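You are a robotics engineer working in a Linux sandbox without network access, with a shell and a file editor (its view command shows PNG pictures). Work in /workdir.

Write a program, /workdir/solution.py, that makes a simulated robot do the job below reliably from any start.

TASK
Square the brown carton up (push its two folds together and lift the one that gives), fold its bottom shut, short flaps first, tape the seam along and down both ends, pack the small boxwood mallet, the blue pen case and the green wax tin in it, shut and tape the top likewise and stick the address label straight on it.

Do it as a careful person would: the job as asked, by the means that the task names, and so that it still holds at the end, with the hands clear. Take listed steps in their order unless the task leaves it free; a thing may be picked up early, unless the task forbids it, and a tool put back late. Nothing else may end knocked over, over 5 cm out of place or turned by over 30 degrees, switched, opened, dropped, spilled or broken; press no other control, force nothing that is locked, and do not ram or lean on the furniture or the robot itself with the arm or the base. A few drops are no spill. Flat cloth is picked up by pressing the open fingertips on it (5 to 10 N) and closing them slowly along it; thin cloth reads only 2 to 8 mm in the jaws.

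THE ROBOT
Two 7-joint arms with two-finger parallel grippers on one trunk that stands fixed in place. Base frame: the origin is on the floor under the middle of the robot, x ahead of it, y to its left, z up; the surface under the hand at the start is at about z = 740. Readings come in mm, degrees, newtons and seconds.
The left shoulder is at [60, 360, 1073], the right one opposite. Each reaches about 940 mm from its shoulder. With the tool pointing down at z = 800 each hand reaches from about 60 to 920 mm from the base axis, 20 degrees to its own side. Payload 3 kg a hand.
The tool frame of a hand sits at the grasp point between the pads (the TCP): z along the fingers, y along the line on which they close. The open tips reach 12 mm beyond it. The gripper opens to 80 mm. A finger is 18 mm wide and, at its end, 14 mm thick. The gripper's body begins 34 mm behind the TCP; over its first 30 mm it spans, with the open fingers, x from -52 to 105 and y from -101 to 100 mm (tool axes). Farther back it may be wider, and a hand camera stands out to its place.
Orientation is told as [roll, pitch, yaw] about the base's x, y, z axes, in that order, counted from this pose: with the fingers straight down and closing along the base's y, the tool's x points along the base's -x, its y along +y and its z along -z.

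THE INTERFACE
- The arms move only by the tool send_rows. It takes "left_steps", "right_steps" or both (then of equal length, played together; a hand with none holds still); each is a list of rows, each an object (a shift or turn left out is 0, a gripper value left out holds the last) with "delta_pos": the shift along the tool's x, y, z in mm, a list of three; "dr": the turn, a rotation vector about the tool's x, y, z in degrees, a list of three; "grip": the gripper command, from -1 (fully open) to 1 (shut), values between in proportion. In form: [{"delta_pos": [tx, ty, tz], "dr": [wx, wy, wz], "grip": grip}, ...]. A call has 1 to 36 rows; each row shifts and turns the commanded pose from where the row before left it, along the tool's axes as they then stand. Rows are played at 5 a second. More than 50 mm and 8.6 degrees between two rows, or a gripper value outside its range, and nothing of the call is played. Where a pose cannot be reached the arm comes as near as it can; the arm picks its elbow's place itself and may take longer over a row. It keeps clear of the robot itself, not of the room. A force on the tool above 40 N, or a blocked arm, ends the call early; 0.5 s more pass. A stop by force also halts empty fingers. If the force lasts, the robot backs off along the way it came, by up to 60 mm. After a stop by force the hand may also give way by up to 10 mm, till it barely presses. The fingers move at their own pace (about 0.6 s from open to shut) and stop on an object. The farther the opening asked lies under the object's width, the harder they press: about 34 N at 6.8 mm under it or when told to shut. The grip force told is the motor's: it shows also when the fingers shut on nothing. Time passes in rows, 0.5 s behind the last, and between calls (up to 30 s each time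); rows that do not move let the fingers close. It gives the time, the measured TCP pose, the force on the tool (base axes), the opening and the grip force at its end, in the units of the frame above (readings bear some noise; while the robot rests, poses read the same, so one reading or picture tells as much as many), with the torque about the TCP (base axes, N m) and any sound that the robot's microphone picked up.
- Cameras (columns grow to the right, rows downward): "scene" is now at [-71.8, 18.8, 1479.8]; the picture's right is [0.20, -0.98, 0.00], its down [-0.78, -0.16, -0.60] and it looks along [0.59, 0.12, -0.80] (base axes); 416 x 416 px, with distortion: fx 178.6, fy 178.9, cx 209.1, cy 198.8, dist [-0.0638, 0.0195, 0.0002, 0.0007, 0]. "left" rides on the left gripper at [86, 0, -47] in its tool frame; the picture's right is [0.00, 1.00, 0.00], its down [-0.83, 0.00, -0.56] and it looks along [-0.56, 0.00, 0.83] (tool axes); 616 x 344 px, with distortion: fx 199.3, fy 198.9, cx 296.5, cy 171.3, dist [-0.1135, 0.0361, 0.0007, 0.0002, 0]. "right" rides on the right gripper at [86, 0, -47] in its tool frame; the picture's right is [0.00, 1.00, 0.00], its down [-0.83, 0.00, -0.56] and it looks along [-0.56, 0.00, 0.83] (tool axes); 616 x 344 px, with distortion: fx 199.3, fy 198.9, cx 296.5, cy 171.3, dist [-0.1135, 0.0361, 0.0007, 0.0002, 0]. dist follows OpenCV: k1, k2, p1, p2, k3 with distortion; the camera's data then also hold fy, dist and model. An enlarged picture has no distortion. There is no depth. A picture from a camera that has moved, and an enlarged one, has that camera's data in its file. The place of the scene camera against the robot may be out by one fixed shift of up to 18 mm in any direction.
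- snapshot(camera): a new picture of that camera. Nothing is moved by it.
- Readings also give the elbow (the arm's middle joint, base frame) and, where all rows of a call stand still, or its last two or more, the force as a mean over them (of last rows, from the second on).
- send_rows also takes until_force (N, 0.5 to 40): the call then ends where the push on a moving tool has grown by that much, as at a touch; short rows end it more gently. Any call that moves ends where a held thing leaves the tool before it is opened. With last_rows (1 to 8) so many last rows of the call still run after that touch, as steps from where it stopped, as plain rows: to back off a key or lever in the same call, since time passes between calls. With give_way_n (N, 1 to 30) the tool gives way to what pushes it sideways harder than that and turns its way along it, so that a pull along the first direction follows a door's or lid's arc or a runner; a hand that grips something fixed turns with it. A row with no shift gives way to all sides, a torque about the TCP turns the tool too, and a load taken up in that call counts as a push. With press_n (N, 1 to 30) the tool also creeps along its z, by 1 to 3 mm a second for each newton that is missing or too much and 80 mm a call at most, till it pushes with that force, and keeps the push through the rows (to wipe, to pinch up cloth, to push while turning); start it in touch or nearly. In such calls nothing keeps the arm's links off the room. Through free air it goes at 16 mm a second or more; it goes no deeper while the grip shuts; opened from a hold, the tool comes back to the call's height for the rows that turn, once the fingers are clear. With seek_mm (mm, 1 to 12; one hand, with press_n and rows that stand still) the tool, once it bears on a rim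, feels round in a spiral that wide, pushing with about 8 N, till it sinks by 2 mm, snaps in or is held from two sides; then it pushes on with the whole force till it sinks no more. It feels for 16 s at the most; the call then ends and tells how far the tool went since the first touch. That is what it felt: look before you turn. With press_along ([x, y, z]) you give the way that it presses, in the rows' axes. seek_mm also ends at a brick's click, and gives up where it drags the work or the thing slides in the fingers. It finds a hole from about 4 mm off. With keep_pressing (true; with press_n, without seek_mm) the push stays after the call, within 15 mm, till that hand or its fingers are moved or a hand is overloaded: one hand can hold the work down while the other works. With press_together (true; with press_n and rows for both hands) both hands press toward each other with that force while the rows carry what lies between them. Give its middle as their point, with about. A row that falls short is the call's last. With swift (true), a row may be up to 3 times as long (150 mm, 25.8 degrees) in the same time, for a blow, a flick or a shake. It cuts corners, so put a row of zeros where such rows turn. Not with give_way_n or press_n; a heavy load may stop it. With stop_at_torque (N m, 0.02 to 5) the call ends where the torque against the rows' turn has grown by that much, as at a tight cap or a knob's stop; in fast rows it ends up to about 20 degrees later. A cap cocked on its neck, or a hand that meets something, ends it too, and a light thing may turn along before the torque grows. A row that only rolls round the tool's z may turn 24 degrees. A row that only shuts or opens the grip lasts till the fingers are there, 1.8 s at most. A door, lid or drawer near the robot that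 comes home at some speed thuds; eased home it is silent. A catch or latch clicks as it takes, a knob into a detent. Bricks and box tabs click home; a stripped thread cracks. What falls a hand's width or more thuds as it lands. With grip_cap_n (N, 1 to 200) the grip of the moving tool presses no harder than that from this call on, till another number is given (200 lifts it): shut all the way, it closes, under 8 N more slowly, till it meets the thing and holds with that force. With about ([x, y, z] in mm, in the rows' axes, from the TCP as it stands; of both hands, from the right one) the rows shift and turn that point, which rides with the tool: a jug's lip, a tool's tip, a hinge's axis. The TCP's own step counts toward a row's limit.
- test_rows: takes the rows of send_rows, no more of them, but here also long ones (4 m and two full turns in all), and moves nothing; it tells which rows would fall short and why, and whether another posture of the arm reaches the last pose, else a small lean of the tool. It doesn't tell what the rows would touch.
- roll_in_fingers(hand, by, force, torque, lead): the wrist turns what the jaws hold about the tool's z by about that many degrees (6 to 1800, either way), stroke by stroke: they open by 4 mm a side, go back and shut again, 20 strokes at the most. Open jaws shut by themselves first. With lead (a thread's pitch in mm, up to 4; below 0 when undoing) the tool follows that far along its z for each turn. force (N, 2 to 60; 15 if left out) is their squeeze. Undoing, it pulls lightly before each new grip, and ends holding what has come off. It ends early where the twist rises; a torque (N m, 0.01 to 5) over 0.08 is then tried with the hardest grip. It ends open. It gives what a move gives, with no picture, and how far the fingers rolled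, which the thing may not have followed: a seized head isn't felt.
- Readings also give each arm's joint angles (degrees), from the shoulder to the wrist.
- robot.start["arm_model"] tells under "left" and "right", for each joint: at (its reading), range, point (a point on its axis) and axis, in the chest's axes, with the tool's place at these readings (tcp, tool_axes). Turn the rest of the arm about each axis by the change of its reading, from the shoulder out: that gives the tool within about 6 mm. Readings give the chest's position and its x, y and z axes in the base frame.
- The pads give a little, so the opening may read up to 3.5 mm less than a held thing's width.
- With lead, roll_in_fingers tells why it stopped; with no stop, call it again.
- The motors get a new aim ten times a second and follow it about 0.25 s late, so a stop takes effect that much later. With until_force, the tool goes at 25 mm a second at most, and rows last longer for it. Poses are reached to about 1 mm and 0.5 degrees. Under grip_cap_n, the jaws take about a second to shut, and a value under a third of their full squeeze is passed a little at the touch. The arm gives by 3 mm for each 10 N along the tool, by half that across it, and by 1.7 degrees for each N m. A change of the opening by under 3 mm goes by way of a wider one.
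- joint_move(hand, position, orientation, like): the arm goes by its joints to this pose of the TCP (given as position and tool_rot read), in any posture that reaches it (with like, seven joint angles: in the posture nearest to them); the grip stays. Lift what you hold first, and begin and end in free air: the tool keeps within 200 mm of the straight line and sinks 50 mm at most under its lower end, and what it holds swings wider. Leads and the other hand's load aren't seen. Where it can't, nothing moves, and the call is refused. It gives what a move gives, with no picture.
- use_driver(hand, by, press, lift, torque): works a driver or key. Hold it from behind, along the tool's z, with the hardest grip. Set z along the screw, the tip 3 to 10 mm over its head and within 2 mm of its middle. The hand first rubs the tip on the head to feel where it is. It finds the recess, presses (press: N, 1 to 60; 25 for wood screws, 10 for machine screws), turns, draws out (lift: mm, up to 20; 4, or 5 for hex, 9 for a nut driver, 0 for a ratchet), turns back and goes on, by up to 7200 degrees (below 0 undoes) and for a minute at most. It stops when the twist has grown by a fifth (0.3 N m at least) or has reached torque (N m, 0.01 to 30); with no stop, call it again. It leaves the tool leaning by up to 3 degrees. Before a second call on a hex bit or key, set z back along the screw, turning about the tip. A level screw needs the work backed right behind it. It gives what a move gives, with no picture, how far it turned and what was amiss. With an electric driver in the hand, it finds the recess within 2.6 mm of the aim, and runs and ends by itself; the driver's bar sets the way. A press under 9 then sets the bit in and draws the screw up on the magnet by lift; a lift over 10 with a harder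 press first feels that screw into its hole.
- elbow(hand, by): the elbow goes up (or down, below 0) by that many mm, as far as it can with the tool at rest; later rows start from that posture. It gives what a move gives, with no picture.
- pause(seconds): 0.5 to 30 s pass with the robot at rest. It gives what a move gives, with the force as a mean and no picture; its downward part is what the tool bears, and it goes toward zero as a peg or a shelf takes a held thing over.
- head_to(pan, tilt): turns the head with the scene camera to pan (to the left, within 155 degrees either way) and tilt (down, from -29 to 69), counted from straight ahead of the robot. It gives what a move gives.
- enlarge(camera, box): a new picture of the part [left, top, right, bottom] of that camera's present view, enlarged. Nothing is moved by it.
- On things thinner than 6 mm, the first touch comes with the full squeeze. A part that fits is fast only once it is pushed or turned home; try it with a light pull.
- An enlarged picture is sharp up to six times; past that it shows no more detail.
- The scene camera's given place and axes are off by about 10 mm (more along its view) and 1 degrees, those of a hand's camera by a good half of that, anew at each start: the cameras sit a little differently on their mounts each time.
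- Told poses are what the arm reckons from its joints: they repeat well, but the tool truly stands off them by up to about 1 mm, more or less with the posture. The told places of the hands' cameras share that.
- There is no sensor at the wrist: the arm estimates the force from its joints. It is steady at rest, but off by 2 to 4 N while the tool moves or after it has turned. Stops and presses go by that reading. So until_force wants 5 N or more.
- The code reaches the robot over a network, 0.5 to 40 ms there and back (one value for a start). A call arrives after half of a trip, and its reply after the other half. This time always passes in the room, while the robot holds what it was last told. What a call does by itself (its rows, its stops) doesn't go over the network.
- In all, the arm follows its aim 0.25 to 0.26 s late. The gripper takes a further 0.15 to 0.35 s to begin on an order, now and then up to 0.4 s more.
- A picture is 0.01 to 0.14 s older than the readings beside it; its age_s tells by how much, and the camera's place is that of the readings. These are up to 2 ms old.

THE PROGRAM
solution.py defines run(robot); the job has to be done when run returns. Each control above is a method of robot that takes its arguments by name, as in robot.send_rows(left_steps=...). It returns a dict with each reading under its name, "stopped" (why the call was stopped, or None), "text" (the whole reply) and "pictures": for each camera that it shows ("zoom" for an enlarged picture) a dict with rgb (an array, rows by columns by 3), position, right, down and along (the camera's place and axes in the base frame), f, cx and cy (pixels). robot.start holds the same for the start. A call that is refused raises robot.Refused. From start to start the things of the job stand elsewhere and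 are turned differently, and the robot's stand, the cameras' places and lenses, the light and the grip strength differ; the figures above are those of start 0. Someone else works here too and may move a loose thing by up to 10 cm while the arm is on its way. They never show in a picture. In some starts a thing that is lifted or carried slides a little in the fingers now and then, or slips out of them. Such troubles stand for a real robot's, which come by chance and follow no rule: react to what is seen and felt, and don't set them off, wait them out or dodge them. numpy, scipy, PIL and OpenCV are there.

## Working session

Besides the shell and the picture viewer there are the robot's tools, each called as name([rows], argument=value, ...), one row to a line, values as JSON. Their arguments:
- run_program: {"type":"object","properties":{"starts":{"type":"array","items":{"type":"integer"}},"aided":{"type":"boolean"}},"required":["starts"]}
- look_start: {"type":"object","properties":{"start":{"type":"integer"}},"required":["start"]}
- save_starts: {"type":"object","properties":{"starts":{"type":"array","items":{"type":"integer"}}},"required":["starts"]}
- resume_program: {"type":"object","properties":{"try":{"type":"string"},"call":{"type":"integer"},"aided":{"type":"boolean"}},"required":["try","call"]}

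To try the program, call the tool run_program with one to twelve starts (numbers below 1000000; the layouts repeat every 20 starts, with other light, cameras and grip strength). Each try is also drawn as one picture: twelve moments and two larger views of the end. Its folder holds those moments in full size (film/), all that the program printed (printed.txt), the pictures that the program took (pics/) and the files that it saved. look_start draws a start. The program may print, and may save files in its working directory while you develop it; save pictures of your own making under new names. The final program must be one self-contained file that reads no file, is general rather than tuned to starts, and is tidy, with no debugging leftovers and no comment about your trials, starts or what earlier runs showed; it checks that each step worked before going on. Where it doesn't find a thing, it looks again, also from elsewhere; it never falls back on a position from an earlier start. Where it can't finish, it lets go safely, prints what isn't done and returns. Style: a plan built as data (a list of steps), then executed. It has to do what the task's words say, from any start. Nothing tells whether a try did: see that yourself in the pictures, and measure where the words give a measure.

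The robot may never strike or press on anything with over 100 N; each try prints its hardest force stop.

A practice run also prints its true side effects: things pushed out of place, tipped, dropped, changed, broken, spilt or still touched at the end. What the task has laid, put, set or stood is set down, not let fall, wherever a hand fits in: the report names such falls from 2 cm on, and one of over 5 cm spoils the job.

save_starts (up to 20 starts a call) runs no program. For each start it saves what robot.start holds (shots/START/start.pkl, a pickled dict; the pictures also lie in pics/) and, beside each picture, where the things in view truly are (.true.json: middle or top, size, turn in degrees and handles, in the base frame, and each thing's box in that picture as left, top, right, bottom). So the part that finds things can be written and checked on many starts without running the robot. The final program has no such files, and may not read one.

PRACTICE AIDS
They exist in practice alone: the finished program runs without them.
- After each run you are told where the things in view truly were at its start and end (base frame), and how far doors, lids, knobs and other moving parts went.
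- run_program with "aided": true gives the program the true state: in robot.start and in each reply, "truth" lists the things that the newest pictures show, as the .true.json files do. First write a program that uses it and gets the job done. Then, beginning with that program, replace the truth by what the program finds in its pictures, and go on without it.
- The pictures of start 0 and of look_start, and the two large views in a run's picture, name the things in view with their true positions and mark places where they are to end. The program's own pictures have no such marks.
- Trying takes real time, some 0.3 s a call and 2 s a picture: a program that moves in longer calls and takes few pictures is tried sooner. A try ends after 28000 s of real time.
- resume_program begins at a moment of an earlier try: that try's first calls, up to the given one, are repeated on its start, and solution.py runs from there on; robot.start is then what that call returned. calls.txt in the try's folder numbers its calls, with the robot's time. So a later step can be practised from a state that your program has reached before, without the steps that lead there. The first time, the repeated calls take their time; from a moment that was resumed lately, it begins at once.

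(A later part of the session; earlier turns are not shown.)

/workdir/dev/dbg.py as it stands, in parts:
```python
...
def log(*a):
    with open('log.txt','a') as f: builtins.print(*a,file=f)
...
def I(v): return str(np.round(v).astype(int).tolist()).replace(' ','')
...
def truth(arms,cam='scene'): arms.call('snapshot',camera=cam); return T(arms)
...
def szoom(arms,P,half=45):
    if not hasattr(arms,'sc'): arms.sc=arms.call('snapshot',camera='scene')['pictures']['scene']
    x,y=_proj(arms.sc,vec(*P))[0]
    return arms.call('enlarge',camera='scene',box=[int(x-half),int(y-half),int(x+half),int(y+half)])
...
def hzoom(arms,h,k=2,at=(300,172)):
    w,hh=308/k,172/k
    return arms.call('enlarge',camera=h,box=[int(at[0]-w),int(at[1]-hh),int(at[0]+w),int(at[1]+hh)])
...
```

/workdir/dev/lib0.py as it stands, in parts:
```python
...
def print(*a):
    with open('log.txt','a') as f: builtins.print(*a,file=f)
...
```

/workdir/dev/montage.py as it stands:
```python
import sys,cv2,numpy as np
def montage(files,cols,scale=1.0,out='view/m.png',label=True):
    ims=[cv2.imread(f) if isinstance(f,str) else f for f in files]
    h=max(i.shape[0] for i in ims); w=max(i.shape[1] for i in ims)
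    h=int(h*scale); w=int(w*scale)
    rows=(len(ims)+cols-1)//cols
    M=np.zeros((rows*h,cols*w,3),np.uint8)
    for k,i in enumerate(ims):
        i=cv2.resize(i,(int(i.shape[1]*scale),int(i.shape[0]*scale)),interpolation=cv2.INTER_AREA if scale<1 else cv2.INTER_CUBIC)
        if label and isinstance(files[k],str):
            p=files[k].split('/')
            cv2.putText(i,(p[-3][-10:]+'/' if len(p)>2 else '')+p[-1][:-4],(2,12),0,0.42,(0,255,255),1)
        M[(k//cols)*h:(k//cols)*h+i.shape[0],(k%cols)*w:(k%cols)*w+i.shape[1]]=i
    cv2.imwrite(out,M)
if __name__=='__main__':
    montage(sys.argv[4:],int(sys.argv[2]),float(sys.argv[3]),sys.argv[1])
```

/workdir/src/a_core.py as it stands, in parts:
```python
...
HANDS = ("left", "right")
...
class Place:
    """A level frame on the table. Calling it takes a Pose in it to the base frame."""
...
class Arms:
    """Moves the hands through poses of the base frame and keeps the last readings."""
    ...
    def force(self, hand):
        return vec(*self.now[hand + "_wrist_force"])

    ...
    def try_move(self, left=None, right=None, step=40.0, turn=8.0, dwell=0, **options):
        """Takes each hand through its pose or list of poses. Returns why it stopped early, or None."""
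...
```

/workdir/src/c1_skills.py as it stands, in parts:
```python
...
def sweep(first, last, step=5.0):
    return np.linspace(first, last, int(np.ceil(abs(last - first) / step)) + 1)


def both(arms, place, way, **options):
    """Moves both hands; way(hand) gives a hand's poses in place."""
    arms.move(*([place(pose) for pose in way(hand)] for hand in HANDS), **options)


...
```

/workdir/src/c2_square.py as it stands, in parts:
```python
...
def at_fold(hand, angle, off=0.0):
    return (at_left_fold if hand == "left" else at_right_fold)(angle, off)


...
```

```bash
cd /workdir; cat dev/old_square.txt; cat dev/views.py dev/plot.py; ls runs | tail -20
```

```text
def run(robot):
    b=Bot(robot)
    RL=rpy(0,0,-90); RR=rpy(0,0,90)
    b.go(left=(V(410,130,850),RL,-.5),right=(V(410,-312,850),RR,-.5))
    b.go(left=(V(410,130,753),RL),right=(V(410,-312,753.5),RR),step=20)
    b.by('right',(0,25,0),step=2,until_force=6); st(b,'touch')
    b.cmd['left']=b.pose('left')
    pl=V(410,b.cmd['left'][0][1],753); pr=V(410,b.cmd['right'][0][1],753.5); s=V(0,9,0); m=V(80,0,0)
    b.go(left=(pl-s/4,RL),right=(pr+s/4,RR),step=3)
    pl+=m; pr+=m
    b.go(left=(pl-s/4,RL),right=(pr+s/4,RR),step=20); st(b,'mv')
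    b.go(left=(pl-s,RL),right=(pr+s,RR),step=2); st(b,'sq')
    def sq(th): return s*np.interp(th,[4,12,30],[1,.4,.1])
    def fold(th):
        t=np.radians(th); back=max(0,43-56/np.tan(t),43-94/np.tan(t))
        return (pr+V(0,170-170*np.cos(t)-3*np.sin(t)-back,170*np.sin(t)-6-np.interp(th,[8,60],[0,5]))+sq(th),RR)
    for A in([2.5,3,3.5,4,5,6],[7,8,10,12,14,17,20],range(23,70,3),range(71,101,3)):
        path(b,right=[fold(t) for t in A],left=[(pl-sq(t),RL) for t in A]); st(b,A[-1])
    b.call('pause',seconds=1); st(b); b.call('pause',seconds=20); st(b); J(b)
    path(b,right=[(fold(t)[0]+V(0,-5,0),RR) for t in range(95,40,-4)]); st(b)
    b.go(left=(pl+V(0,10,60),RL),right=(b.cmd['right'][0]+V(0,-50,10),RR)); st(b)
    b.go(left=(V(480,300,1050),RL),right=(V(400,-250,1000),RR)); st(b)
    T=truth(b); c=V(*T['back bottom flap']['pivot']); h=c[2]-740; yg=(c[1]+T['inside']['top'][1])/2; xp=c[0]+51+136
    def Gp(psi): t=np.radians(psi); return V(xp-262*np.cos(t)+h*np.sin(t),yg,740+262*np.sin(t)+h*np.cos(t))
    R=rot((0,1,0),-45)@RR
    b.go(right=(Gp(0)+V(-30,0,-15)-R[:,1]*40-R[:,2]*30,R,-1)); st(b); J(b)
    b.go(right=(Gp(0)+V(-30,0,-15)-R[:,1]*40,R),step=15)
    b.go(right=(Gp(0)+V(-5,0,-15)-R[:,1]*40,R),step=10); st(b,'hook'); J(b)
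    path(b,right=[(Gp(a)-R[:,1]*np.interp(a,[10,45],[40,6]),R,np.interp(a,[10,45],[-1,.7])) for a in range(0,46,3)]); st(b)
    b.go(right=(Gp(45),R,1)); st(b,'pinch')
    b.call('snapshot',camera='scene')
    path(b,right=[(Gp(a)+V(-(a-45)*3,0,min(10,a-45)),rot((0,1,0),a-90)@RR) for a in range(48,91,3)]); st(b); J(b)
    b.by('right',(0,0,-10),step=3); st(b)
    truth(b,full=True)
def run(robot):
    b=Bot(robot); RL=rpy(0,0,-90); RR=rpy(0,0,90); Z=V(0,0,1); Y=V(0,1,0)
    truth(b); HL=V(490,123,742); HR=HL-240*Y
    def PR(th,off=0):
        t=np.radians(th); F=HR+170*V(0,-np.cos(t),np.sin(t)); tau=np.interp(th,[92,117],[0,25]); Q=rot((1,0,0),-tau)
        tb=np.radians(min(th,94)); back=0
        n=-Y if th<90 else V(0,-np.sin(t),-np.cos(t))
        side=min(n@Q@V(0,9,z) for z in(-12,34)); top=min((Q@p)[2] for p in(V(0,10,34),V(0,20,35),V(0,52,44)))
        dz=np.interp(th,[80,92,108,115],[37,-2.5,-2.5,0])
        d=np.linalg.solve([n[1:],[0,1]],[2-side+off,1.75-top+dz+off])
        return F+V(0,*d)+Y*(np.interp(th,[97,135],[0,10])-back),Q@RR,-.5
    def PL(th):
        t=np.radians(th); up=np.interp(th,[56,72],[0,32])
        return HL+V(0,11+max(0,43-(56+up)/np.tan(t),43-(94+up)/np.tan(t))+np.interp(th,[45,60],[-1,3]),12+up),RL,-.5
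    b.cmd['left']=(V(490,131,753),RL); b.cmd['right']=(V(490,-285,804),RR)
    for A in(range(20,51,3),range(53,72,3),[74,77]+list(range(80,91)),[91,92,93,94,94,94]):
        r=path(b,right=[PR(t) for t in A],left=[PL(t) for t in A]); st(b,A[-1])
        if r['stopped']: return
    b.by('left',(0,10,0)); b.by('left',(0,10,60)); b.by('left',(0,150,150)); st(b)
    for A in([96,98,100],[102,104,106,108,110],[112,114,116,118,120],[122,124,126,128,130],[132,134,135],[136],[137]):
        r=path(b,right=[PR(t) for t in list(A)+[A[-1]]*3]); st(b,A[-1])
        if r['stopped']: return
    szoom(b,(490,-100,850),50)
    b.call('pause',seconds=20); st(b); ft(b)
    path(b,right=[PR(t,np.interp(t,[100,135],[7,0])) for t in range(133,92,-3)]); st(b)
    b.by('right',(0,-40,10),step=10); b.by('right',(0,-10,70))
    b.go(left=(V(480,300,1050),RL),right=(V(400,-250,1000),RR)); st(b)
    T=truth(b); c=V(*T['back bottom flap']['pivot']); h=c[2]-740; yg=c[1]; xp=c[0]+51+136
    if h<160: return
    def Gp(psi): t=np.radians(psi); return V(xp-262*np.cos(t)+h*np.sin(t),yg,740+262*np.sin(t)+h*np.cos(t))
    R=rot((0,1,0),-45)@RR
    b.go(right=(Gp(0)+V(-30,0,-15)-R[:,1]*40-R[:,2]*30,R,-1)); st(b); J(b)
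    b.go(right=(Gp(0)+V(-30,0,-15)-R[:,1]*40,R),step=15)
    b.go(right=(Gp(0)+V(-5,0,-15)-R[:,1]*40,R),step=10); st(b,'hook'); J(b)
    path(b,right=[(Gp(a)-R[:,1]*np.interp(a,[10,45],[40,6]),R,np.interp(a,[10,45],[-1,.7])) for a in range(0,46,3)]); st(b)
    b.go(right=(Gp(45),R,1)); st(b,'pinch')
    path(b,right=[(Gp(a)+V(-(a-45)*4.5,0,min(10,a-45)),rot((0,1,0),a-90)@RR) for a in range(48,91,3)]); st(b); J(b)
    p=b.cmd['right'][0]; C0=p-V(85,0,0); C1=V(500,-60,p[2])
    path(b,right=[(C0+(C1-C0)*a/90+rot(Z,-a)@V(85,0,0),rot(Z,-a)@RR) for a in range(5,91,5)]); st(b)
    b.by('right',(0,0,-8),step=3); st(b); J(b)
    T=truth(b); szoom(b,(500,-60,900),50)
    print({k:v['pivot'] for k,v in T.items() if 'bottom' in k})
import pickle,glob,sys,cv2,numpy as np
sys.path.insert(0,'/workdir')
def views(d):
    out=[]
    with open(d+'/views.pkl','rb') as f:
        while True:
            try: out.append(pickle.load(f))
            except EOFError: return out
def runs(n): return sorted(glob.glob(f'/workdir/runs/{n}_start*'),key=lambda d:int(d.split('start')[-1]))
def sheet(ims,cols,name='m',size=None):
    ims=[np.clip(i,0,255).astype(np.uint8) for i in ims]
    ims=[np.dstack([i]*3) if i.ndim==2 else i for i in ims]
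    if size: ims=[cv2.resize(i,(size,size*i.shape[0]//i.shape[1]),interpolation=cv2.INTER_AREA) for i in ims]
    ims+=[ims[0]*0]*(-len(ims)%cols)
    cv2.imwrite(f'/workdir/view/{name}.png',np.vstack([np.hstack(ims[i:i+cols]) for i in range(0,len(ims),cols)])[:,:,::-1])
from solution import *
NAMES={'pen case':('blue pen case',0),'tin':('green wax tin',0),'mallet':('small boxwood mallet',90),'feeder':('address label',90),'gun':('blue tape gun',0)}
TAGS={'blue pen case':'pen case','green wax tin':'tin','small boxwood mallet':'mallet','label feeder':'feeder','blue tape gun':'gun','brown carton':'flat carton'}
def places(t):
    o={k:Place(*t[n]['centre'][:2],t[n]['yaw']+d) for k,(n,d) in NAMES.items() if n in t}
    if 'inside' in t: o['flat carton']=Place(*t['inside']['top'][:2],t['inside']['yaw']+90).moved(45,-85)
    if 'brown carton' in t: o['flat carton']=Place(*t['brown carton']['centre'][:2],t['brown carton']['yaw']+90).moved(0,-85)
    if 'leaflet' in t: o['leaflet']=Place(*t['leaflet']['centre'][:2],t['leaflet']['yaw']+90).moved(-96.5)
    return o
def overlay(v,parts,k=1,im=None):
    im=cv2.resize(v.picture['rgb'],None,fx=k,fy=k,interpolation=cv2.INTER_CUBIC) if im is None else im
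    P=[v.pixels(p) for p in parts]; w,n=outline_of(P,v.shape)
    for p in w@np.vstack(P): cv2.circle(im,tuple(np.round((p+.5)*k-.5).astype(int).tolist()),1,(255,0,0),-1)
    return im
np.set_printoptions(precision=2,suppress=True,linewidth=200)
def table_colour(d):
    import json
    f=sorted(glob.glob(d+'/pics/*_scene.png'))
    f=[x for x in f if not x.endswith('000_scene.png')][0]
    c=json.load(open(f[:-4]+'.json')); c['rgb']=cv2.imread(f)[:,:,::-1].copy()
    return Eye(type('A',(),{'call':lambda s,*a,**k:{'pictures':{'scene':c}}})()).table_colour
def view_of(d,i=-1): x=views(d)[i]; return View(x['picture'],x['error'],table_colour(d))
import sys,json; sys.path[:0]=['/workdir','/workdir/dev']
from solution import *
Place.__repr__=lambda p:f"({p.x:.0f},{p.y:.0f},{p.yaw:.0f})"
LAY=[{k:Place(*v) for k,v in t.items()} for t in json.load(open('/workdir/dev/things.json'))]
S=.36
def px(P): P=np.atleast_2d(P); return np.c_[(600-P[:,1])*S,(1000-P[:,0])*S].round().astype(np.int32)
COL={'pen case':(200,60,0),'tin':(0,150,0),'mallet':(0,190,220),'feeder':(0,0,0),'gun':(255,120,0),'leaflet':(150,150,150),'flat carton':(70,120,180),'open carton':(0,0,255)}
def draw(im,name,p,col=None,fill=False):
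    for x,y,a,b,r,h in SHAPES[name][:1 if name=='leaflet' else 9]:
        pts=[(x+sx*(a-r)+r*cos(t),y+sy*(b-r)+r*sin(t),0) for k,(sx,sy) in enumerate(((1,1),(-1,1),(-1,-1),(1,-1))) for t in range(90*k,90*k+91,30)]
        cv2.polylines(im,[px(p.at(pts))],True,col or COL[name],1,cv2.LINE_AA)
def canvas(i,th):
    im=np.full((int(830*S),int(1180*S),3),255,np.uint8)
    for x in range(200,1001,100): cv2.line(im,*px([(x,600),(x,-600)]).tolist(),(235,235,235)); cv2.putText(im,str(x//100),px((x,598))[0].tolist(),0,.35,(0,0,0))
    for y in range(-500,501,100): cv2.line(im,*px([(100,y),(1000,y)]).tolist(),(235,235,235) if y else (200,200,200))
    t=th['table']; cv2.polylines(im,[px([(1000,t.y),(t.x,t.y),(t.x,-700)])],False,(0,0,0))
    for n,p in th.items():
        if n in COL: draw(im,n,p)
    cv2.putText(im,str(i),(390,20),0,.6,(0,0,255),2); cv2.rectangle(im,(0,0),im.shape[1::-1],(0,0,0))
    return im
def save(ims,cols=4):
    ims=ims+[ims[0]*0]*(-len(ims)%cols); cv2.imwrite('/workdir/view/a.png',np.vstack([np.hstack(ims[i:i+cols]) for i in range(0,len(ims),cols)]))
if __name__=='__main__':
    ims=[]
    for i,th in enumerate(LAY):
        im=canvas(i,th); draw(im,'open carton',Place(545,-10)); ims.append(im)
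    save(ims)
052_start6
052_start7
052_start8
052_start9
053_start10
053_start11
053_start12
053_start13
053_start14
053_start15
053_start16
053_start17
053_start18
053_start19
054_start0
054_start6
055_start0
055_start6
055_start8
055_start9
```

```bash
cd /workdir && dev/sum 055 'overbend|open_flat' 0 8 9 | cut -c1-200; echo; dev/sum 054 'overbend' 0; echo; dev/sum 055 'tin|shift|FAIL|==' 6
```

```text
0: 61 open_flat t90 l[376,140,773] F[2,-3,-2] g59 r[523,-280,774] F[-2,0,1] g60
0: 62 open_flat t91 l[376,140,753] F[2,-3,-2] g59 r[522,-280,753] F[-2,-1,1] g59
0: 63 open_flat t94 l[378,132,753] F[-9,22,6] g59 r[520,-272,754] F[7,-23,1] g60
0: 64 open_flat t98 l[378,134,754] F[-1,1,-3] g59 r[509,-241,851] F[0,-4,0] g60 C[420,10,743]y-71t0 lw:37
0: 65 open_flat t102 l[472,67,755] F[2,2,-3] g60 r[470,-330,851] F[0,-3,1] g60 C[471,-64,742]y-90t0 lw:38
0: 66 overbend t108 l[472,110,788] F[2,1,-2] g59 r[472,-203,906] F[-1,-2,4] g60 C[470,-58,742]y-90t0 lw:86 stopped in row 25 (right hand): the force on the tool passed its limit at 45 N (the readings 
0: FAIL square the carton up Failed('stopped in row 25 (right hand): the force on the tool passed its limit at 45 N (the readings are from after the stop); the commanded pose is now the measured one')
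8: 56 open_flat t84 l[480,239,774] F[-2,0,1] g60 r[326,-179,774] F[-2,-4,0] g60
8: 57 open_flat t85 l[480,239,754] F[-1,0,1] g60 r[326,-178,754] F[-3,-5,0] g60
8: 58 open_flat t87 l[477,230,756] F[6,19,2] g60 r[329,-170,753] F[-7,-24,4] g60
8: 59 open_flat t92 l[477,233,756] F[2,6,-2] g60 r[341,-140,851] F[-2,-6,0] g60 lw:36
8: 60 open_flat t98 l[401,96,755] F[0,4,1] g60 r[401,-300,851] F[-1,-8,0] g60 lw:37
8: 61 overbend t104 l[400,148,787] F[0,5,-1] g60 r[400,-157,882] F[-5,-9,5] g60 lw:94
8: 62 overbend t107 l[400,306,1007] F[0,0,0] g60 lw:95
8: 63 overbend t113 r[400,-61,848] F[-1,-8,8] g60 lw:135
8: 64 overbend t136 rF[-1,-7,7]
8: 65 overbend t139 r[400,-162,888] F[-3,-5,-1] g60 lw:94
8: 66 overbend t141 r[400,-212,967] F[-3,-4,-2] g60
9: 82 open_flat t127 l[588,91,773] F[1,1,1] g60 r[517,-347,775] F[0,2,2] g60
9: 83 open_flat t128 l[588,91,753] F[1,1,1] g60 r[517,-348,754] F[2,3,4] g60
9: 84 open_flat t131 l[587,83,753] F[3,21,4] g60 r[519,-339,754] F[-1,-18,3] g60 C[565,-44,742]y-100t0
9: 85 open_flat t135 l[586,85,754] F[2,5,0] g60 r[523,-307,851] F[0,-1,3] g60 C[564,-44,742]y-100t0 lw:37
9: 86 open_flat t137 l[549,85,754] F[1,3,0] g60 r[550,-311,852] F[1,-1,4] g60 C[548,-45,742]y-91t0
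9: 87 overbend t142 l[551,130,787] F[1,5,2] g60 r[554,-183,907] F[1,0,4] g64 C[548,-38,742]y-90t0 lw:86 stopped in row 25 (right hand): the force on the tool passed its limit at 44 N (the readings are
9: FAIL square the carton up Failed('stopped in row 25 (right hand): the force on the tool passed its limit at 44 N (the readings are from after the stop); the commanded pose is now the measured one')

0: 66 overbend t106 l[470,122,788] F[2,0,-2] g60 r[470,-187,884] F[-1,-2,2] g60 C[470,-55,742]y-90t0 lw:91 stopped in row 31 (right hand): the force on the tool passed its limit at 40 N (the readings are from after the stop); the com

6: == find the things
6: seen tin (518,198,0) 1.00 moved [-0.2,0.1,0.6] err [-1.7,-0.1,81.4]
6: == make room
6: shift tin carry (518,198,0) (538,238,0)
6: seen tin (518,198,-0) 1.00 moved [-0.0,0.0,-0.8] err [-1.7,-0.1,80.6]
6: seen tin (538,238,0) 0.00 moved [0.0,0.0,0.0] err [-53.9,64.0,82.4]
6: shift pen case carry (627,241,-80) (639,284,-80)
6: == slide the flat carton to where there is room
6: FAIL slide the flat carton to where there is room Failed('the left hand fell 34 mm short') ['slide_carton:1253', 'slide_flat:879', 'hover:668', 'move:259']
```

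```bash
cd /workdir && cat > /tmp/t.py <<'E'
def run(robot):
    arms=Arms(robot); lying=Place(470,-150); truth(arms)
    both(arms, lying, lambda hand: [at_fold(hand, a) for a in sweep(38, 77, 3)],dwell=2)
    for a in sweep(80,94,1):
        s=arms.try_move(*(lying(at_fold(h,a)) for h in HANDS),dwell=2); log('   cmd',a,I(arms.aim['right'].p),I(arms.aim['left'].p),arms.now['right_wrist_torque'],arms.now['left_wrist_torque'])
        if s or np.linalg.norm(arms.force('right'))>28: break
    hzoom(arms,'right',2); szoom(arms,(470,-190,900),25)
E
dev/mk /tmp/t.py
```

```text
(no output)
```

resume_program(try="055_start0", call=65, aided=true)

```text
start 0: the program ran to its end; ended at 115 s after 13 calls; force stops 0; side effects: order box right is still touched; order box left is still touched; picture: runs/056_start0/film.png
truly, at the start (base frame, mm): brown carton middle [410.0, -5.0, 742.0], turned -90.0 degrees; small boxwood mallet middle [299.0, 252.0, 765.0], turned 0.0 degrees; brown carton inside top [365.0, -5.0, 828.0], turned -90.0 degrees; blue pen case middle [463.0, 255.0, 752.0], turned -88.0 degrees; green wax tin middle [385.0, 210.0, 752.0], turned -90.0 degrees; address label middle [570.0, 235.0, 815.0], turned -90.0 degrees; brown carton left wall middle [410.0, 30.0, 749.0], turned to 2.0 degrees (shut 90.0, open 0.0); brown carton left bottom flap middle [320.0, 30.0, 749.0], turned to 0.0 degrees (shut 90.0, open 0.0); brown carton left top flap middle [500.0, 30.0, 749.0], turned to 0.0 degrees (shut 90.0, open 0.0); brown carton front bottom flap middle [316.0, -5.0, 742.0], turned to 0.0 degrees (shut 90.0, open 0.0); brown carton front top flap middle [504.0, -5.0, 742.0], turned to 0.0 degrees (shut 90.0, open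 0.0); brown carton back wall middle [410.0, -175.0, 752.0], turned to 178.0 degrees (shut 90.0, open 0.0); label feeder middle [596.0, 235.0, 777.0], turned -90.0 degrees; brown carton back bottom flap middle [316.0, -175.0, 752.0], turned to 0.0 degrees (shut 90.0, open 0.0); brown carton back top flap middle [504.0, -175.0, 752.0], turned to 0.0 degrees (shut 90.0, open 0.0)
truly, at the end (base frame, mm): brown carton middle [470.0, -64.0, 742.0], turned -90.0 degrees; small boxwood mallet middle [299.0, 252.0, 765.0], turned 0.0 degrees; brown carton inside top [425.0, -64.0, 828.0], turned -90.0 degrees; blue pen case middle [462.0, 312.0, 752.0], turned -88.0 degrees; green wax tin middle [385.0, 210.0, 752.0], turned -90.0 degrees; address label middle [570.0, 235.0, 815.0], turned -90.0 degrees; brown carton left wall middle [469.0, 54.0, 829.0], turned to 86.8 degrees (shut 90.0, open 0.0); brown carton right wall middle [470.0, -190.0, 828.0], turned to 86.8 degrees (shut 90.0, open 0.0); brown carton left top flap middle [559.0, 54.0, 829.0], turned to 0.0 degrees (shut 90.0, open 0.0); brown carton left bottom flap middle [379.0, 53.0, 829.0], turned to 0.0 degrees (shut 90.0, open 0.0); brown carton right top flap middle [560.0, -190.0, 828.0], turned to 0.0 degrees (shut 90.0, open 0.0); brown carton right bottom flap middle [380.0, -190.0, 828.0], turned to -0.0 degrees (shut 90.0, open 0.0); brown carton back wall middle [470.0, -73.0, 915.0], turned to 93.2 degrees (shut 90.0, open 0.0); brown carton back top flap middle [564.0, -73.0, 915.0], turned to 0.0 degrees (shut 90.0, open 0.0); brown carton back bottom flap middle [376.0, -73.0, 915.0], turned to 0.0 degrees (shut 90.0, open 0.0); label feeder middle [596.0, 235.0, 777.0], turned -90.0 degrees
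truly, parts that move: brown carton left wall turns from 90 (shut) to 0 (open) degrees: 2 at the start, 2 to 86.8 on the way, 86.8 at the end; brown carton left bottom flap turns from 90 (shut) to 0 (open) degrees: 0 at the start, 0 to 0 on the way, 0 at the end; brown carton left top flap turns from 90 (shut) to 0 (open) degrees: 0 at the start, 0 to 0 on the way, 0 at the end; brown carton front bottom flap turns from 90 (shut) to 0 (open) degrees: 0 at the start, 0 to 0.3 on the way, 0.3 at the end; brown carton front top flap turns from 90 (shut) to 0 (open) degrees: 0 at the start, 0 to 0.1 on the way, 0.1 at the end; brown carton back wall turns from 90 (shut) to 0 (open) degrees: 178 at the start, 93.2 to 178 on the way, 93.2 at the end; brown carton back bottom flap turns from 90 (shut) to 0 (open) degrees: 0 at the start, 0 to 0 on the way, 0 at the end; brown carton back top flap turns from 90 (shut) to 0 (open) degrees: 0 at the start, 0 to 0 on the way, 0 at the end
```

```bash
cd /workdir && dev/out 2; grep -n -B12 -A3 'seen tin (538' runs/055_start6/log.txt | cut -c1-150; python3 - <<'E'
import json
last=None
for i,l in enumerate(open('/workdir/runs/055_start6/replies.jsonl')):
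    r=json.loads(l); t={x['name']:x for x in r.get('truth',[])}
    if 'green wax tin' in t:
        c=[round(v) for v in t['green wax tin']['centre']]
        if c!=last: print(i+1,r['call'],r.get('clock'),c,r.get('left_position'))
        last=c
E
```

```text
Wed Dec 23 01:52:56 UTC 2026
2 run t106 l[470,90,788] F[1,4,-1] g59 r[470,-236,914] F[-1,-7,4] g60 C[469,-62,742]y-90t0 bb:0 bt:0 fb:0 ft:0 lb:0 lt:0 lw:76 rb:-0 
3 run t107 l[470,95,789] F[0,4,0] g59 r[470,-227,916] F[-2,-7,5] g60 lw:79 
   cmd 80 [470,-226,914] [470,94,788] [-0.13, -0.39, -0.14] [-0.25, -0.24, -0.36]
4 run t108 l[470,96,788] F[1,7,0] g59 r[471,-224,914] F[0,-9,6] g60 C[470,-62,742]y-90t0 lw:80 
   cmd 81 [470,-223,912] [470,96,788] [-0.08, -0.23, -0.09] [-0.43, -0.15, -0.39]
5 run t110 l[470,98,788] F[1,6,-2] g59 r[471,-222,912] F[-2,-8,6] g60 lw:81 
   cmd 82 [470,-220,909] [470,97,788] [-0.16, -0.42, -0.14] [-0.15, -0.09, -0.32]
6 run t111 l[470,100,788] F[2,6,-2] g59 r[470,-218,908] F[-1,-7,5] g60 C[470,-63,742]y-90t0 lw:82 
   cmd 83 [470,-217,906] [470,98,788] [-0.13, -0.35, -0.14] [-0.3, -0.11, -0.39]
7 run t112 l[470,101,788] F[2,6,-2] g59 r[471,-215,907] F[0,-9,7] g60 lw:83 
   cmd 84 [470,-214,904] [470,100,788] [-0.01, -0.38, -0.19] [-0.32, -0.06, -0.33]
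8 run t113 l[470,103,788] F[2,6,-2] g59 r[471,-212,907] F[-3,-10,16] g60 lw:84 
   cmd 85 [470,-211,901] [470,101,788] [0.07, -0.33, -0.18] [-0.19, -0.12, -0.4]
9 run t114 l[470,104,788] F[3,6,-2] g59 r[471,-209,907] F[-5,-9,21] g60 lw:86 
   cmd 86 [470,-208,898] [470,103,788] [0.05, -0.15, -0.18] [-0.28, 0.01, -0.33]
10 run t115 l[470,106,788] F[3,8,-2] g59 r[471,-205,908] F[-6,-8,29] g60 C[470,-64,742]y-90t0 lw:87 
   cmd 87 [470,-205,895] [470,104,788] [-0.02, -0.17, -0.13] [-0.35, 0.05, -0.31]
78 115.2 s enlarge
17-  shift tin carry (518,198,0) (538,238,0)
18-24 hover t24 l[576,247,966] F[0,1,0] g80 
19-  seen tin (518,198,-0) 1.00 moved [-0.0,0.0,-0.8] err [-1.7,-0.1,80.6]
20-26 take t27 l[531,208,800] F[1,1,0] g80 
21-27 take t29 l[519,198,759] F[1,1,0] g80 
22-28 take t30 l[519,198,758] F[0,1,0] g0 
23-29 take t32 l[530,208,800] F[0,1,-1] g0 
24-30 carry t34 l[539,238,768] F[0,1,0] g0 
25-31 carry t35 l[539,238,759] F[0,0,0] g0 
26-32 carry t36 l[539,238,759] F[0,0,1] g80 
27-33 carry t38 l[596,287,965] F[0,1,-1] g80 
28-34 hover t41 l[419,350,1120] F[0,-1,-1] g80 
29:  seen tin (538,238,0) 0.00 moved [0.0,0.0,0.0] err [-53.9,64.0,82.4]
30-  shift pen case carry (627,241,-80) (639,284,-80)
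31-36 hover t45 l[614,315,965] F[-1,2,2] g66 
32-  seen pen case (627,241,-79) 0.85 moved [0.4,-0.1,0.3] err [-1.0,-0.9,-0.3]
1 send_rows 2.4 [520, 198, 752] [420.5, 349.2, 1119.2]
26 send_rows 27.1 [574, 198, 752] [530.6, 207.5, 800.1]
32 send_rows 36.0 [592, 174, 752] [539.0, 237.8, 758.7]
40 send_rows 50.0 [591, 174, 752] [627.2, 240.8, 758.8]
```

```bash
cd /workdir
cat > dev/moves <<'E'
#!/usr/bin/env python3
"""dev/moves RUN [starts]: changes of place of the loose things (>8 mm) with the call in which they show"""
import sys,glob,re,json,numpy as np
for d in sorted(glob.glob(f'/workdir/runs/{sys.argv[1]}_start*'),key=lambda d:int(re.findall(r'start(\d+)',d)[0])):
    s=re.findall(r'start(\d+)',d)[0]
    if len(sys.argv)>2 and s not in sys.argv[2:]: continue
    last={}; out=[]
    for i,l in enumerate(open(d+'/replies.jsonl')):
        r=json.loads(l)
        for x in r.get('truth',[]):
            if 'tilt' in x and 'centre' in x:
                c=np.round(x['centre']); n=x['name']
                near=min(np.linalg.norm(c-r[h+'_position']) for h in('left','right')) if 'left_position' in r else -1
                held=min(r.get('left_finger_force',0),99)>3 or r.get('right_finger_force',0)>3
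                if n in last and np.linalg.norm(c-last[n])>8 and not held: out.append(f"{i+1}:{n.split()[-1]}{(c-last[n]).astype(int).tolist()}@{near:.0f}".replace(' ',''))
                last[n]=c
    print(s,*out)
E
chmod +x dev/moves; for r in 051 052 053 054 055; do echo $r; dev/moves $r | awk 'NF>1'; done; dev/sum 054 'shift|take' 6 | cut -c1-100
```

```text
051
052
053
054
0 38:case[-1,55,0]@24 56:carton[8,14,0]@36 65:carton[52,-74,-1]@132 66:carton[-1,10,0]@183
055
0 38:case[-1,57,0]@24 53:carton[10,15,0]@24 65:carton[51,-74,-1]@132
6 26:tin[54,0,0]@65 32:tin[18,-24,0]@83
8 34:case[11,60,0]@24 68:carton[-49,-78,0]@-1 73:carton[31,8,96]@217
9 34:tin[-19,101,0]@24 49:case[-21,69,0]@26 76:carton[9,-12,0]@23 86:carton[-16,-1,0]@131
6: shift tin carry (518,198,0) (538,238,0)
6: 26 take t25 l[531,207,801] F[0,0,0] g80
6: 27 take t28 l[519,198,758] F[1,1,-1] g80
6: 28 take t29 l[519,198,758] F[1,1,-1] g54
6: 29 take t31 l[531,208,800] F[0,1,-2] g54
6: shift pen case carry (626,241,-80) (639,284,-80)
6: 38 take t46 l[624,256,802] F[1,2,2] g66
6: 39 take t47 l[627,241,759] F[0,2,2] g66
6: 40 take t49 l[627,241,759] F[1,3,2] g39
6: 41 take t51 l[624,256,801] F[0,2,1] g39
```

```bash
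cd /workdir && tail -4 runs/055_start6/log.txt | cut -c1-700; tail -1 runs/055_start6/replies.jsonl | python3 -c "
import json,sys; r=json.loads(sys.stdin.read()); print({k:v for k,v in r.items() if k!='truth'})"; grep spots runs/055_start6/log.txt; cat dev/fake.py; cat /tmp/p1.py
```

```text
== slide the flat carton to where there is room
  seen flat carton (611,-68,65) 0.90 moved [0.1,-0.1,-0.0] err [1.2,-0.7,-0.1]
49 hover t69 l[518,1,917] F[0,0,-1] g30 r[683,-121,910] F[-1,-3,2] g30 
FAIL slide the flat carton to where there is room Failed('the left hand fell 34 mm short') ['slide_carton:1253', 'slide_flat:879', 'hover:668', 'move:259']
{'call': 'send_rows', 'stopped': None, 'clock': 68.6, 'left_position': [517.9, 0.6, 916.8], 'left_tool_rot': [0.2, 0.0, -23.2], 'left_wrist_force': [0.5, 0.0, -1.0], 'left_wrist_torque': [0.0, 0.17, 0.09], 'left_finger_gap': 30.2, 'left_finger_force': 0.0, 'left_joint angles': [17.2, 18.6, 21.5, 119.8, -10.1, 43.3, 21.8], 'left_elbow': [217.0, 280.1, 1348.1], 'left hand out of reach, approached as far as the arm can': 'row 20 (row 20: the arm would meet the other arm; short by 11.0 mm and 1.0 degrees)', 'right_position': [682.9, -120.8, 910.5], 'right_tool_rot': [0.2, -0.2, 146.9], 'right_wrist_force': [-0.7, -2.8, 2.2], 'right_wrist_torque': [0.16, 0.01, -0.18], 'right_finger_gap': 29.8, 'right_finger_force': 0.1, 'right_joint angles': [4.4, 32.4, 19.0, 98.9, -12.9, 51.1, -118.1], 'right_elbow': [292.1, -314.9, 1298.0], "left joints allow a turn about the tool's z of": [260.0, -100.0], "right joints allow a turn about the tool's z of": [110.0, -110.0], 'chest position': [0.2, -0.0, 1072.9], 'chest axes': [[1.0, 0.0, -0.0001], [0.0, 1.0, 0.0], [0.0001, 0.0, 1.0]], 'head pan, tilt': [12.1, 48.5], 'tail': ': [12.1, 48.5]'}
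  spots (490,-130,-20) (490,-140,0) (550,-10,8)
"""Kinematic stand-in for the robot: plain pseudo-inverse IK, no contacts."""
import sys; sys.path[:0]=['/workdir','/workdir/dev']
from kin import *
import solution as so, inspect
class Fake:
    class Refused(Exception): pass
    def __init__(s,ql=None,qr=None,verbose=True):
        s.q={'left':np.array(ql or S['left_joint angles'],float),'right':np.array(qr or S['right_joint angles'],float)}
        s.cmd={h:ARM[h].fk(s.q[h])[:2] for h in s.q}; s.t=0; s.g={'left':80,'right':80}; s.verbose=verbose; s.rec=[]
        s.start={**s.reply(),'arm_model':S['arm_model']}
    def reply(s):
        r={'stopped':None,'text':'','clock':s.t,'chest position':[0,0,1073],'chest axes':np.eye(3).tolist()}
        for h,q in s.q.items():
            p,R,P,A=ARM[h].fk(q)
            r.update({h+'_position':p,h+'_tool_rot':Rot.from_matrix(R@so.FINGERS_DOWN).as_euler('xyz',degrees=True),h+'_wrist_force':[0,0,3*s.t],h+'_finger_gap':s.g[h],h+'_joint angles':q,h+'_elbow':P[3]})
        return r
    def send_rows(s,**k):
        fn=[f for f in inspect.stack(0)[1:] if f.function not in('_send','try_move','move','go','shift','grip','both','wait','call')]
        fn=f'{fn[1].function}:{fn[1].lineno}h' if fn[0].function=='hover' else f'{fn[0].function}:{fn[0].lineno}'
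        for h in s.q:
            ey=-1e9; m=np.full(7,999.); err=0
            for row in k.get(h+'_steps',[]):
                p,R=s.cmd[h]; p=p+R@row['delta_pos']; R=R@Rot.from_rotvec(row['dr'],degrees=True).as_matrix(); s.cmd[h]=p,R
                s.q[h],e=ARM[h].line(s.q[h],p,R); err=max(err,e)
                ey=max(ey,ARM[h].fk(s.q[h])[2][3][1]); m=np.minimum(m,ARM[h].margin(s.q[h]))
            if h+'_steps' in k:
                n=len(k[h+'_steps']); s.rec.append((fn,h,ey,m.min(),m.argmin()+1,err,s.q[h].round().astype(int).tolist()))
                if s.verbose: print('%s %s ey%.0f m%.0f@%d e%.0f %s'%s.rec[-1])
        s.t+=n/5+.5; return s.reply()
    def pause(s,seconds): s.t+=seconds; return s.reply()
    def joint_move(s,hand,position,orientation,like):
        R=Rot.from_euler('xyz',orientation,degrees=True).as_matrix()@so.FINGERS_DOWN; s.cmd[hand]=np.array(position),R
        s.q[hand],e=ARM[hand].ik(like,*s.cmd[hand])
        if s.verbose: print('   joint_move',hand,s.q[hand].round())
        return s.reply()
import sys,time,pickle; sys.path.insert(0,'/workdir/dev')
from plot import *
from fake import Fake
from multiprocessing import Pool
arms=Arms(Fake())
def one(i):
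    th=dict(LAY[i]); t=time.time(); im=canvas(i,th); o=[i]
    try:
        s=choose_spots(arms,th); fx=without(th,'flat carton',*ITEMS)
        o+=[*s[:3],[round(clearance(p,fx)) for p in choose_spots.parts]]
        draw(im,'open carton',s.work); draw(im,'flat carton',s.flat,(255,0,255)); cv2.polylines(im,[px(s.lying.at(tube_corners(90)[[0,1,3,2]]))],True,(0,200,0))
        for n in list(ITEMS)[::-1]:
            if not is_ready(arms,n,th,s,7):
                sk,pose,goal=plan_shift(arms,n,th,s); o+=[n[:3],sk.__name__,f'{th[n]}>{goal}']; cv2.arrowedLine(im,*px([th[n].p,goal.p]).tolist(),(0,0,0)); th[n]=goal; draw(im,n,goal)
    except Failed as e: o.append(e)
    return im,o+['%.0fs'%(time.time()-t)]
R=Pool(2).map(one,[int(a) for a in sys.argv[1:]] or range(20))
for im,o in R: print(*o)
save([r[0] for r in R])
```

```bash
cd /workdir && python3 dev/montage.py view/m.png 2 1 shots/0/pics/*left.png shots/3/pics/*right.png shots/8/pics/*left.png shots/13/pics/*right.png; ls shots/0/pics
```

```text
000_left.json
000_left.png
000_left.true.json
000_right.json
000_right.png
000_right.true.json
000_scene.json
000_scene.png
000_scene.true.json
```

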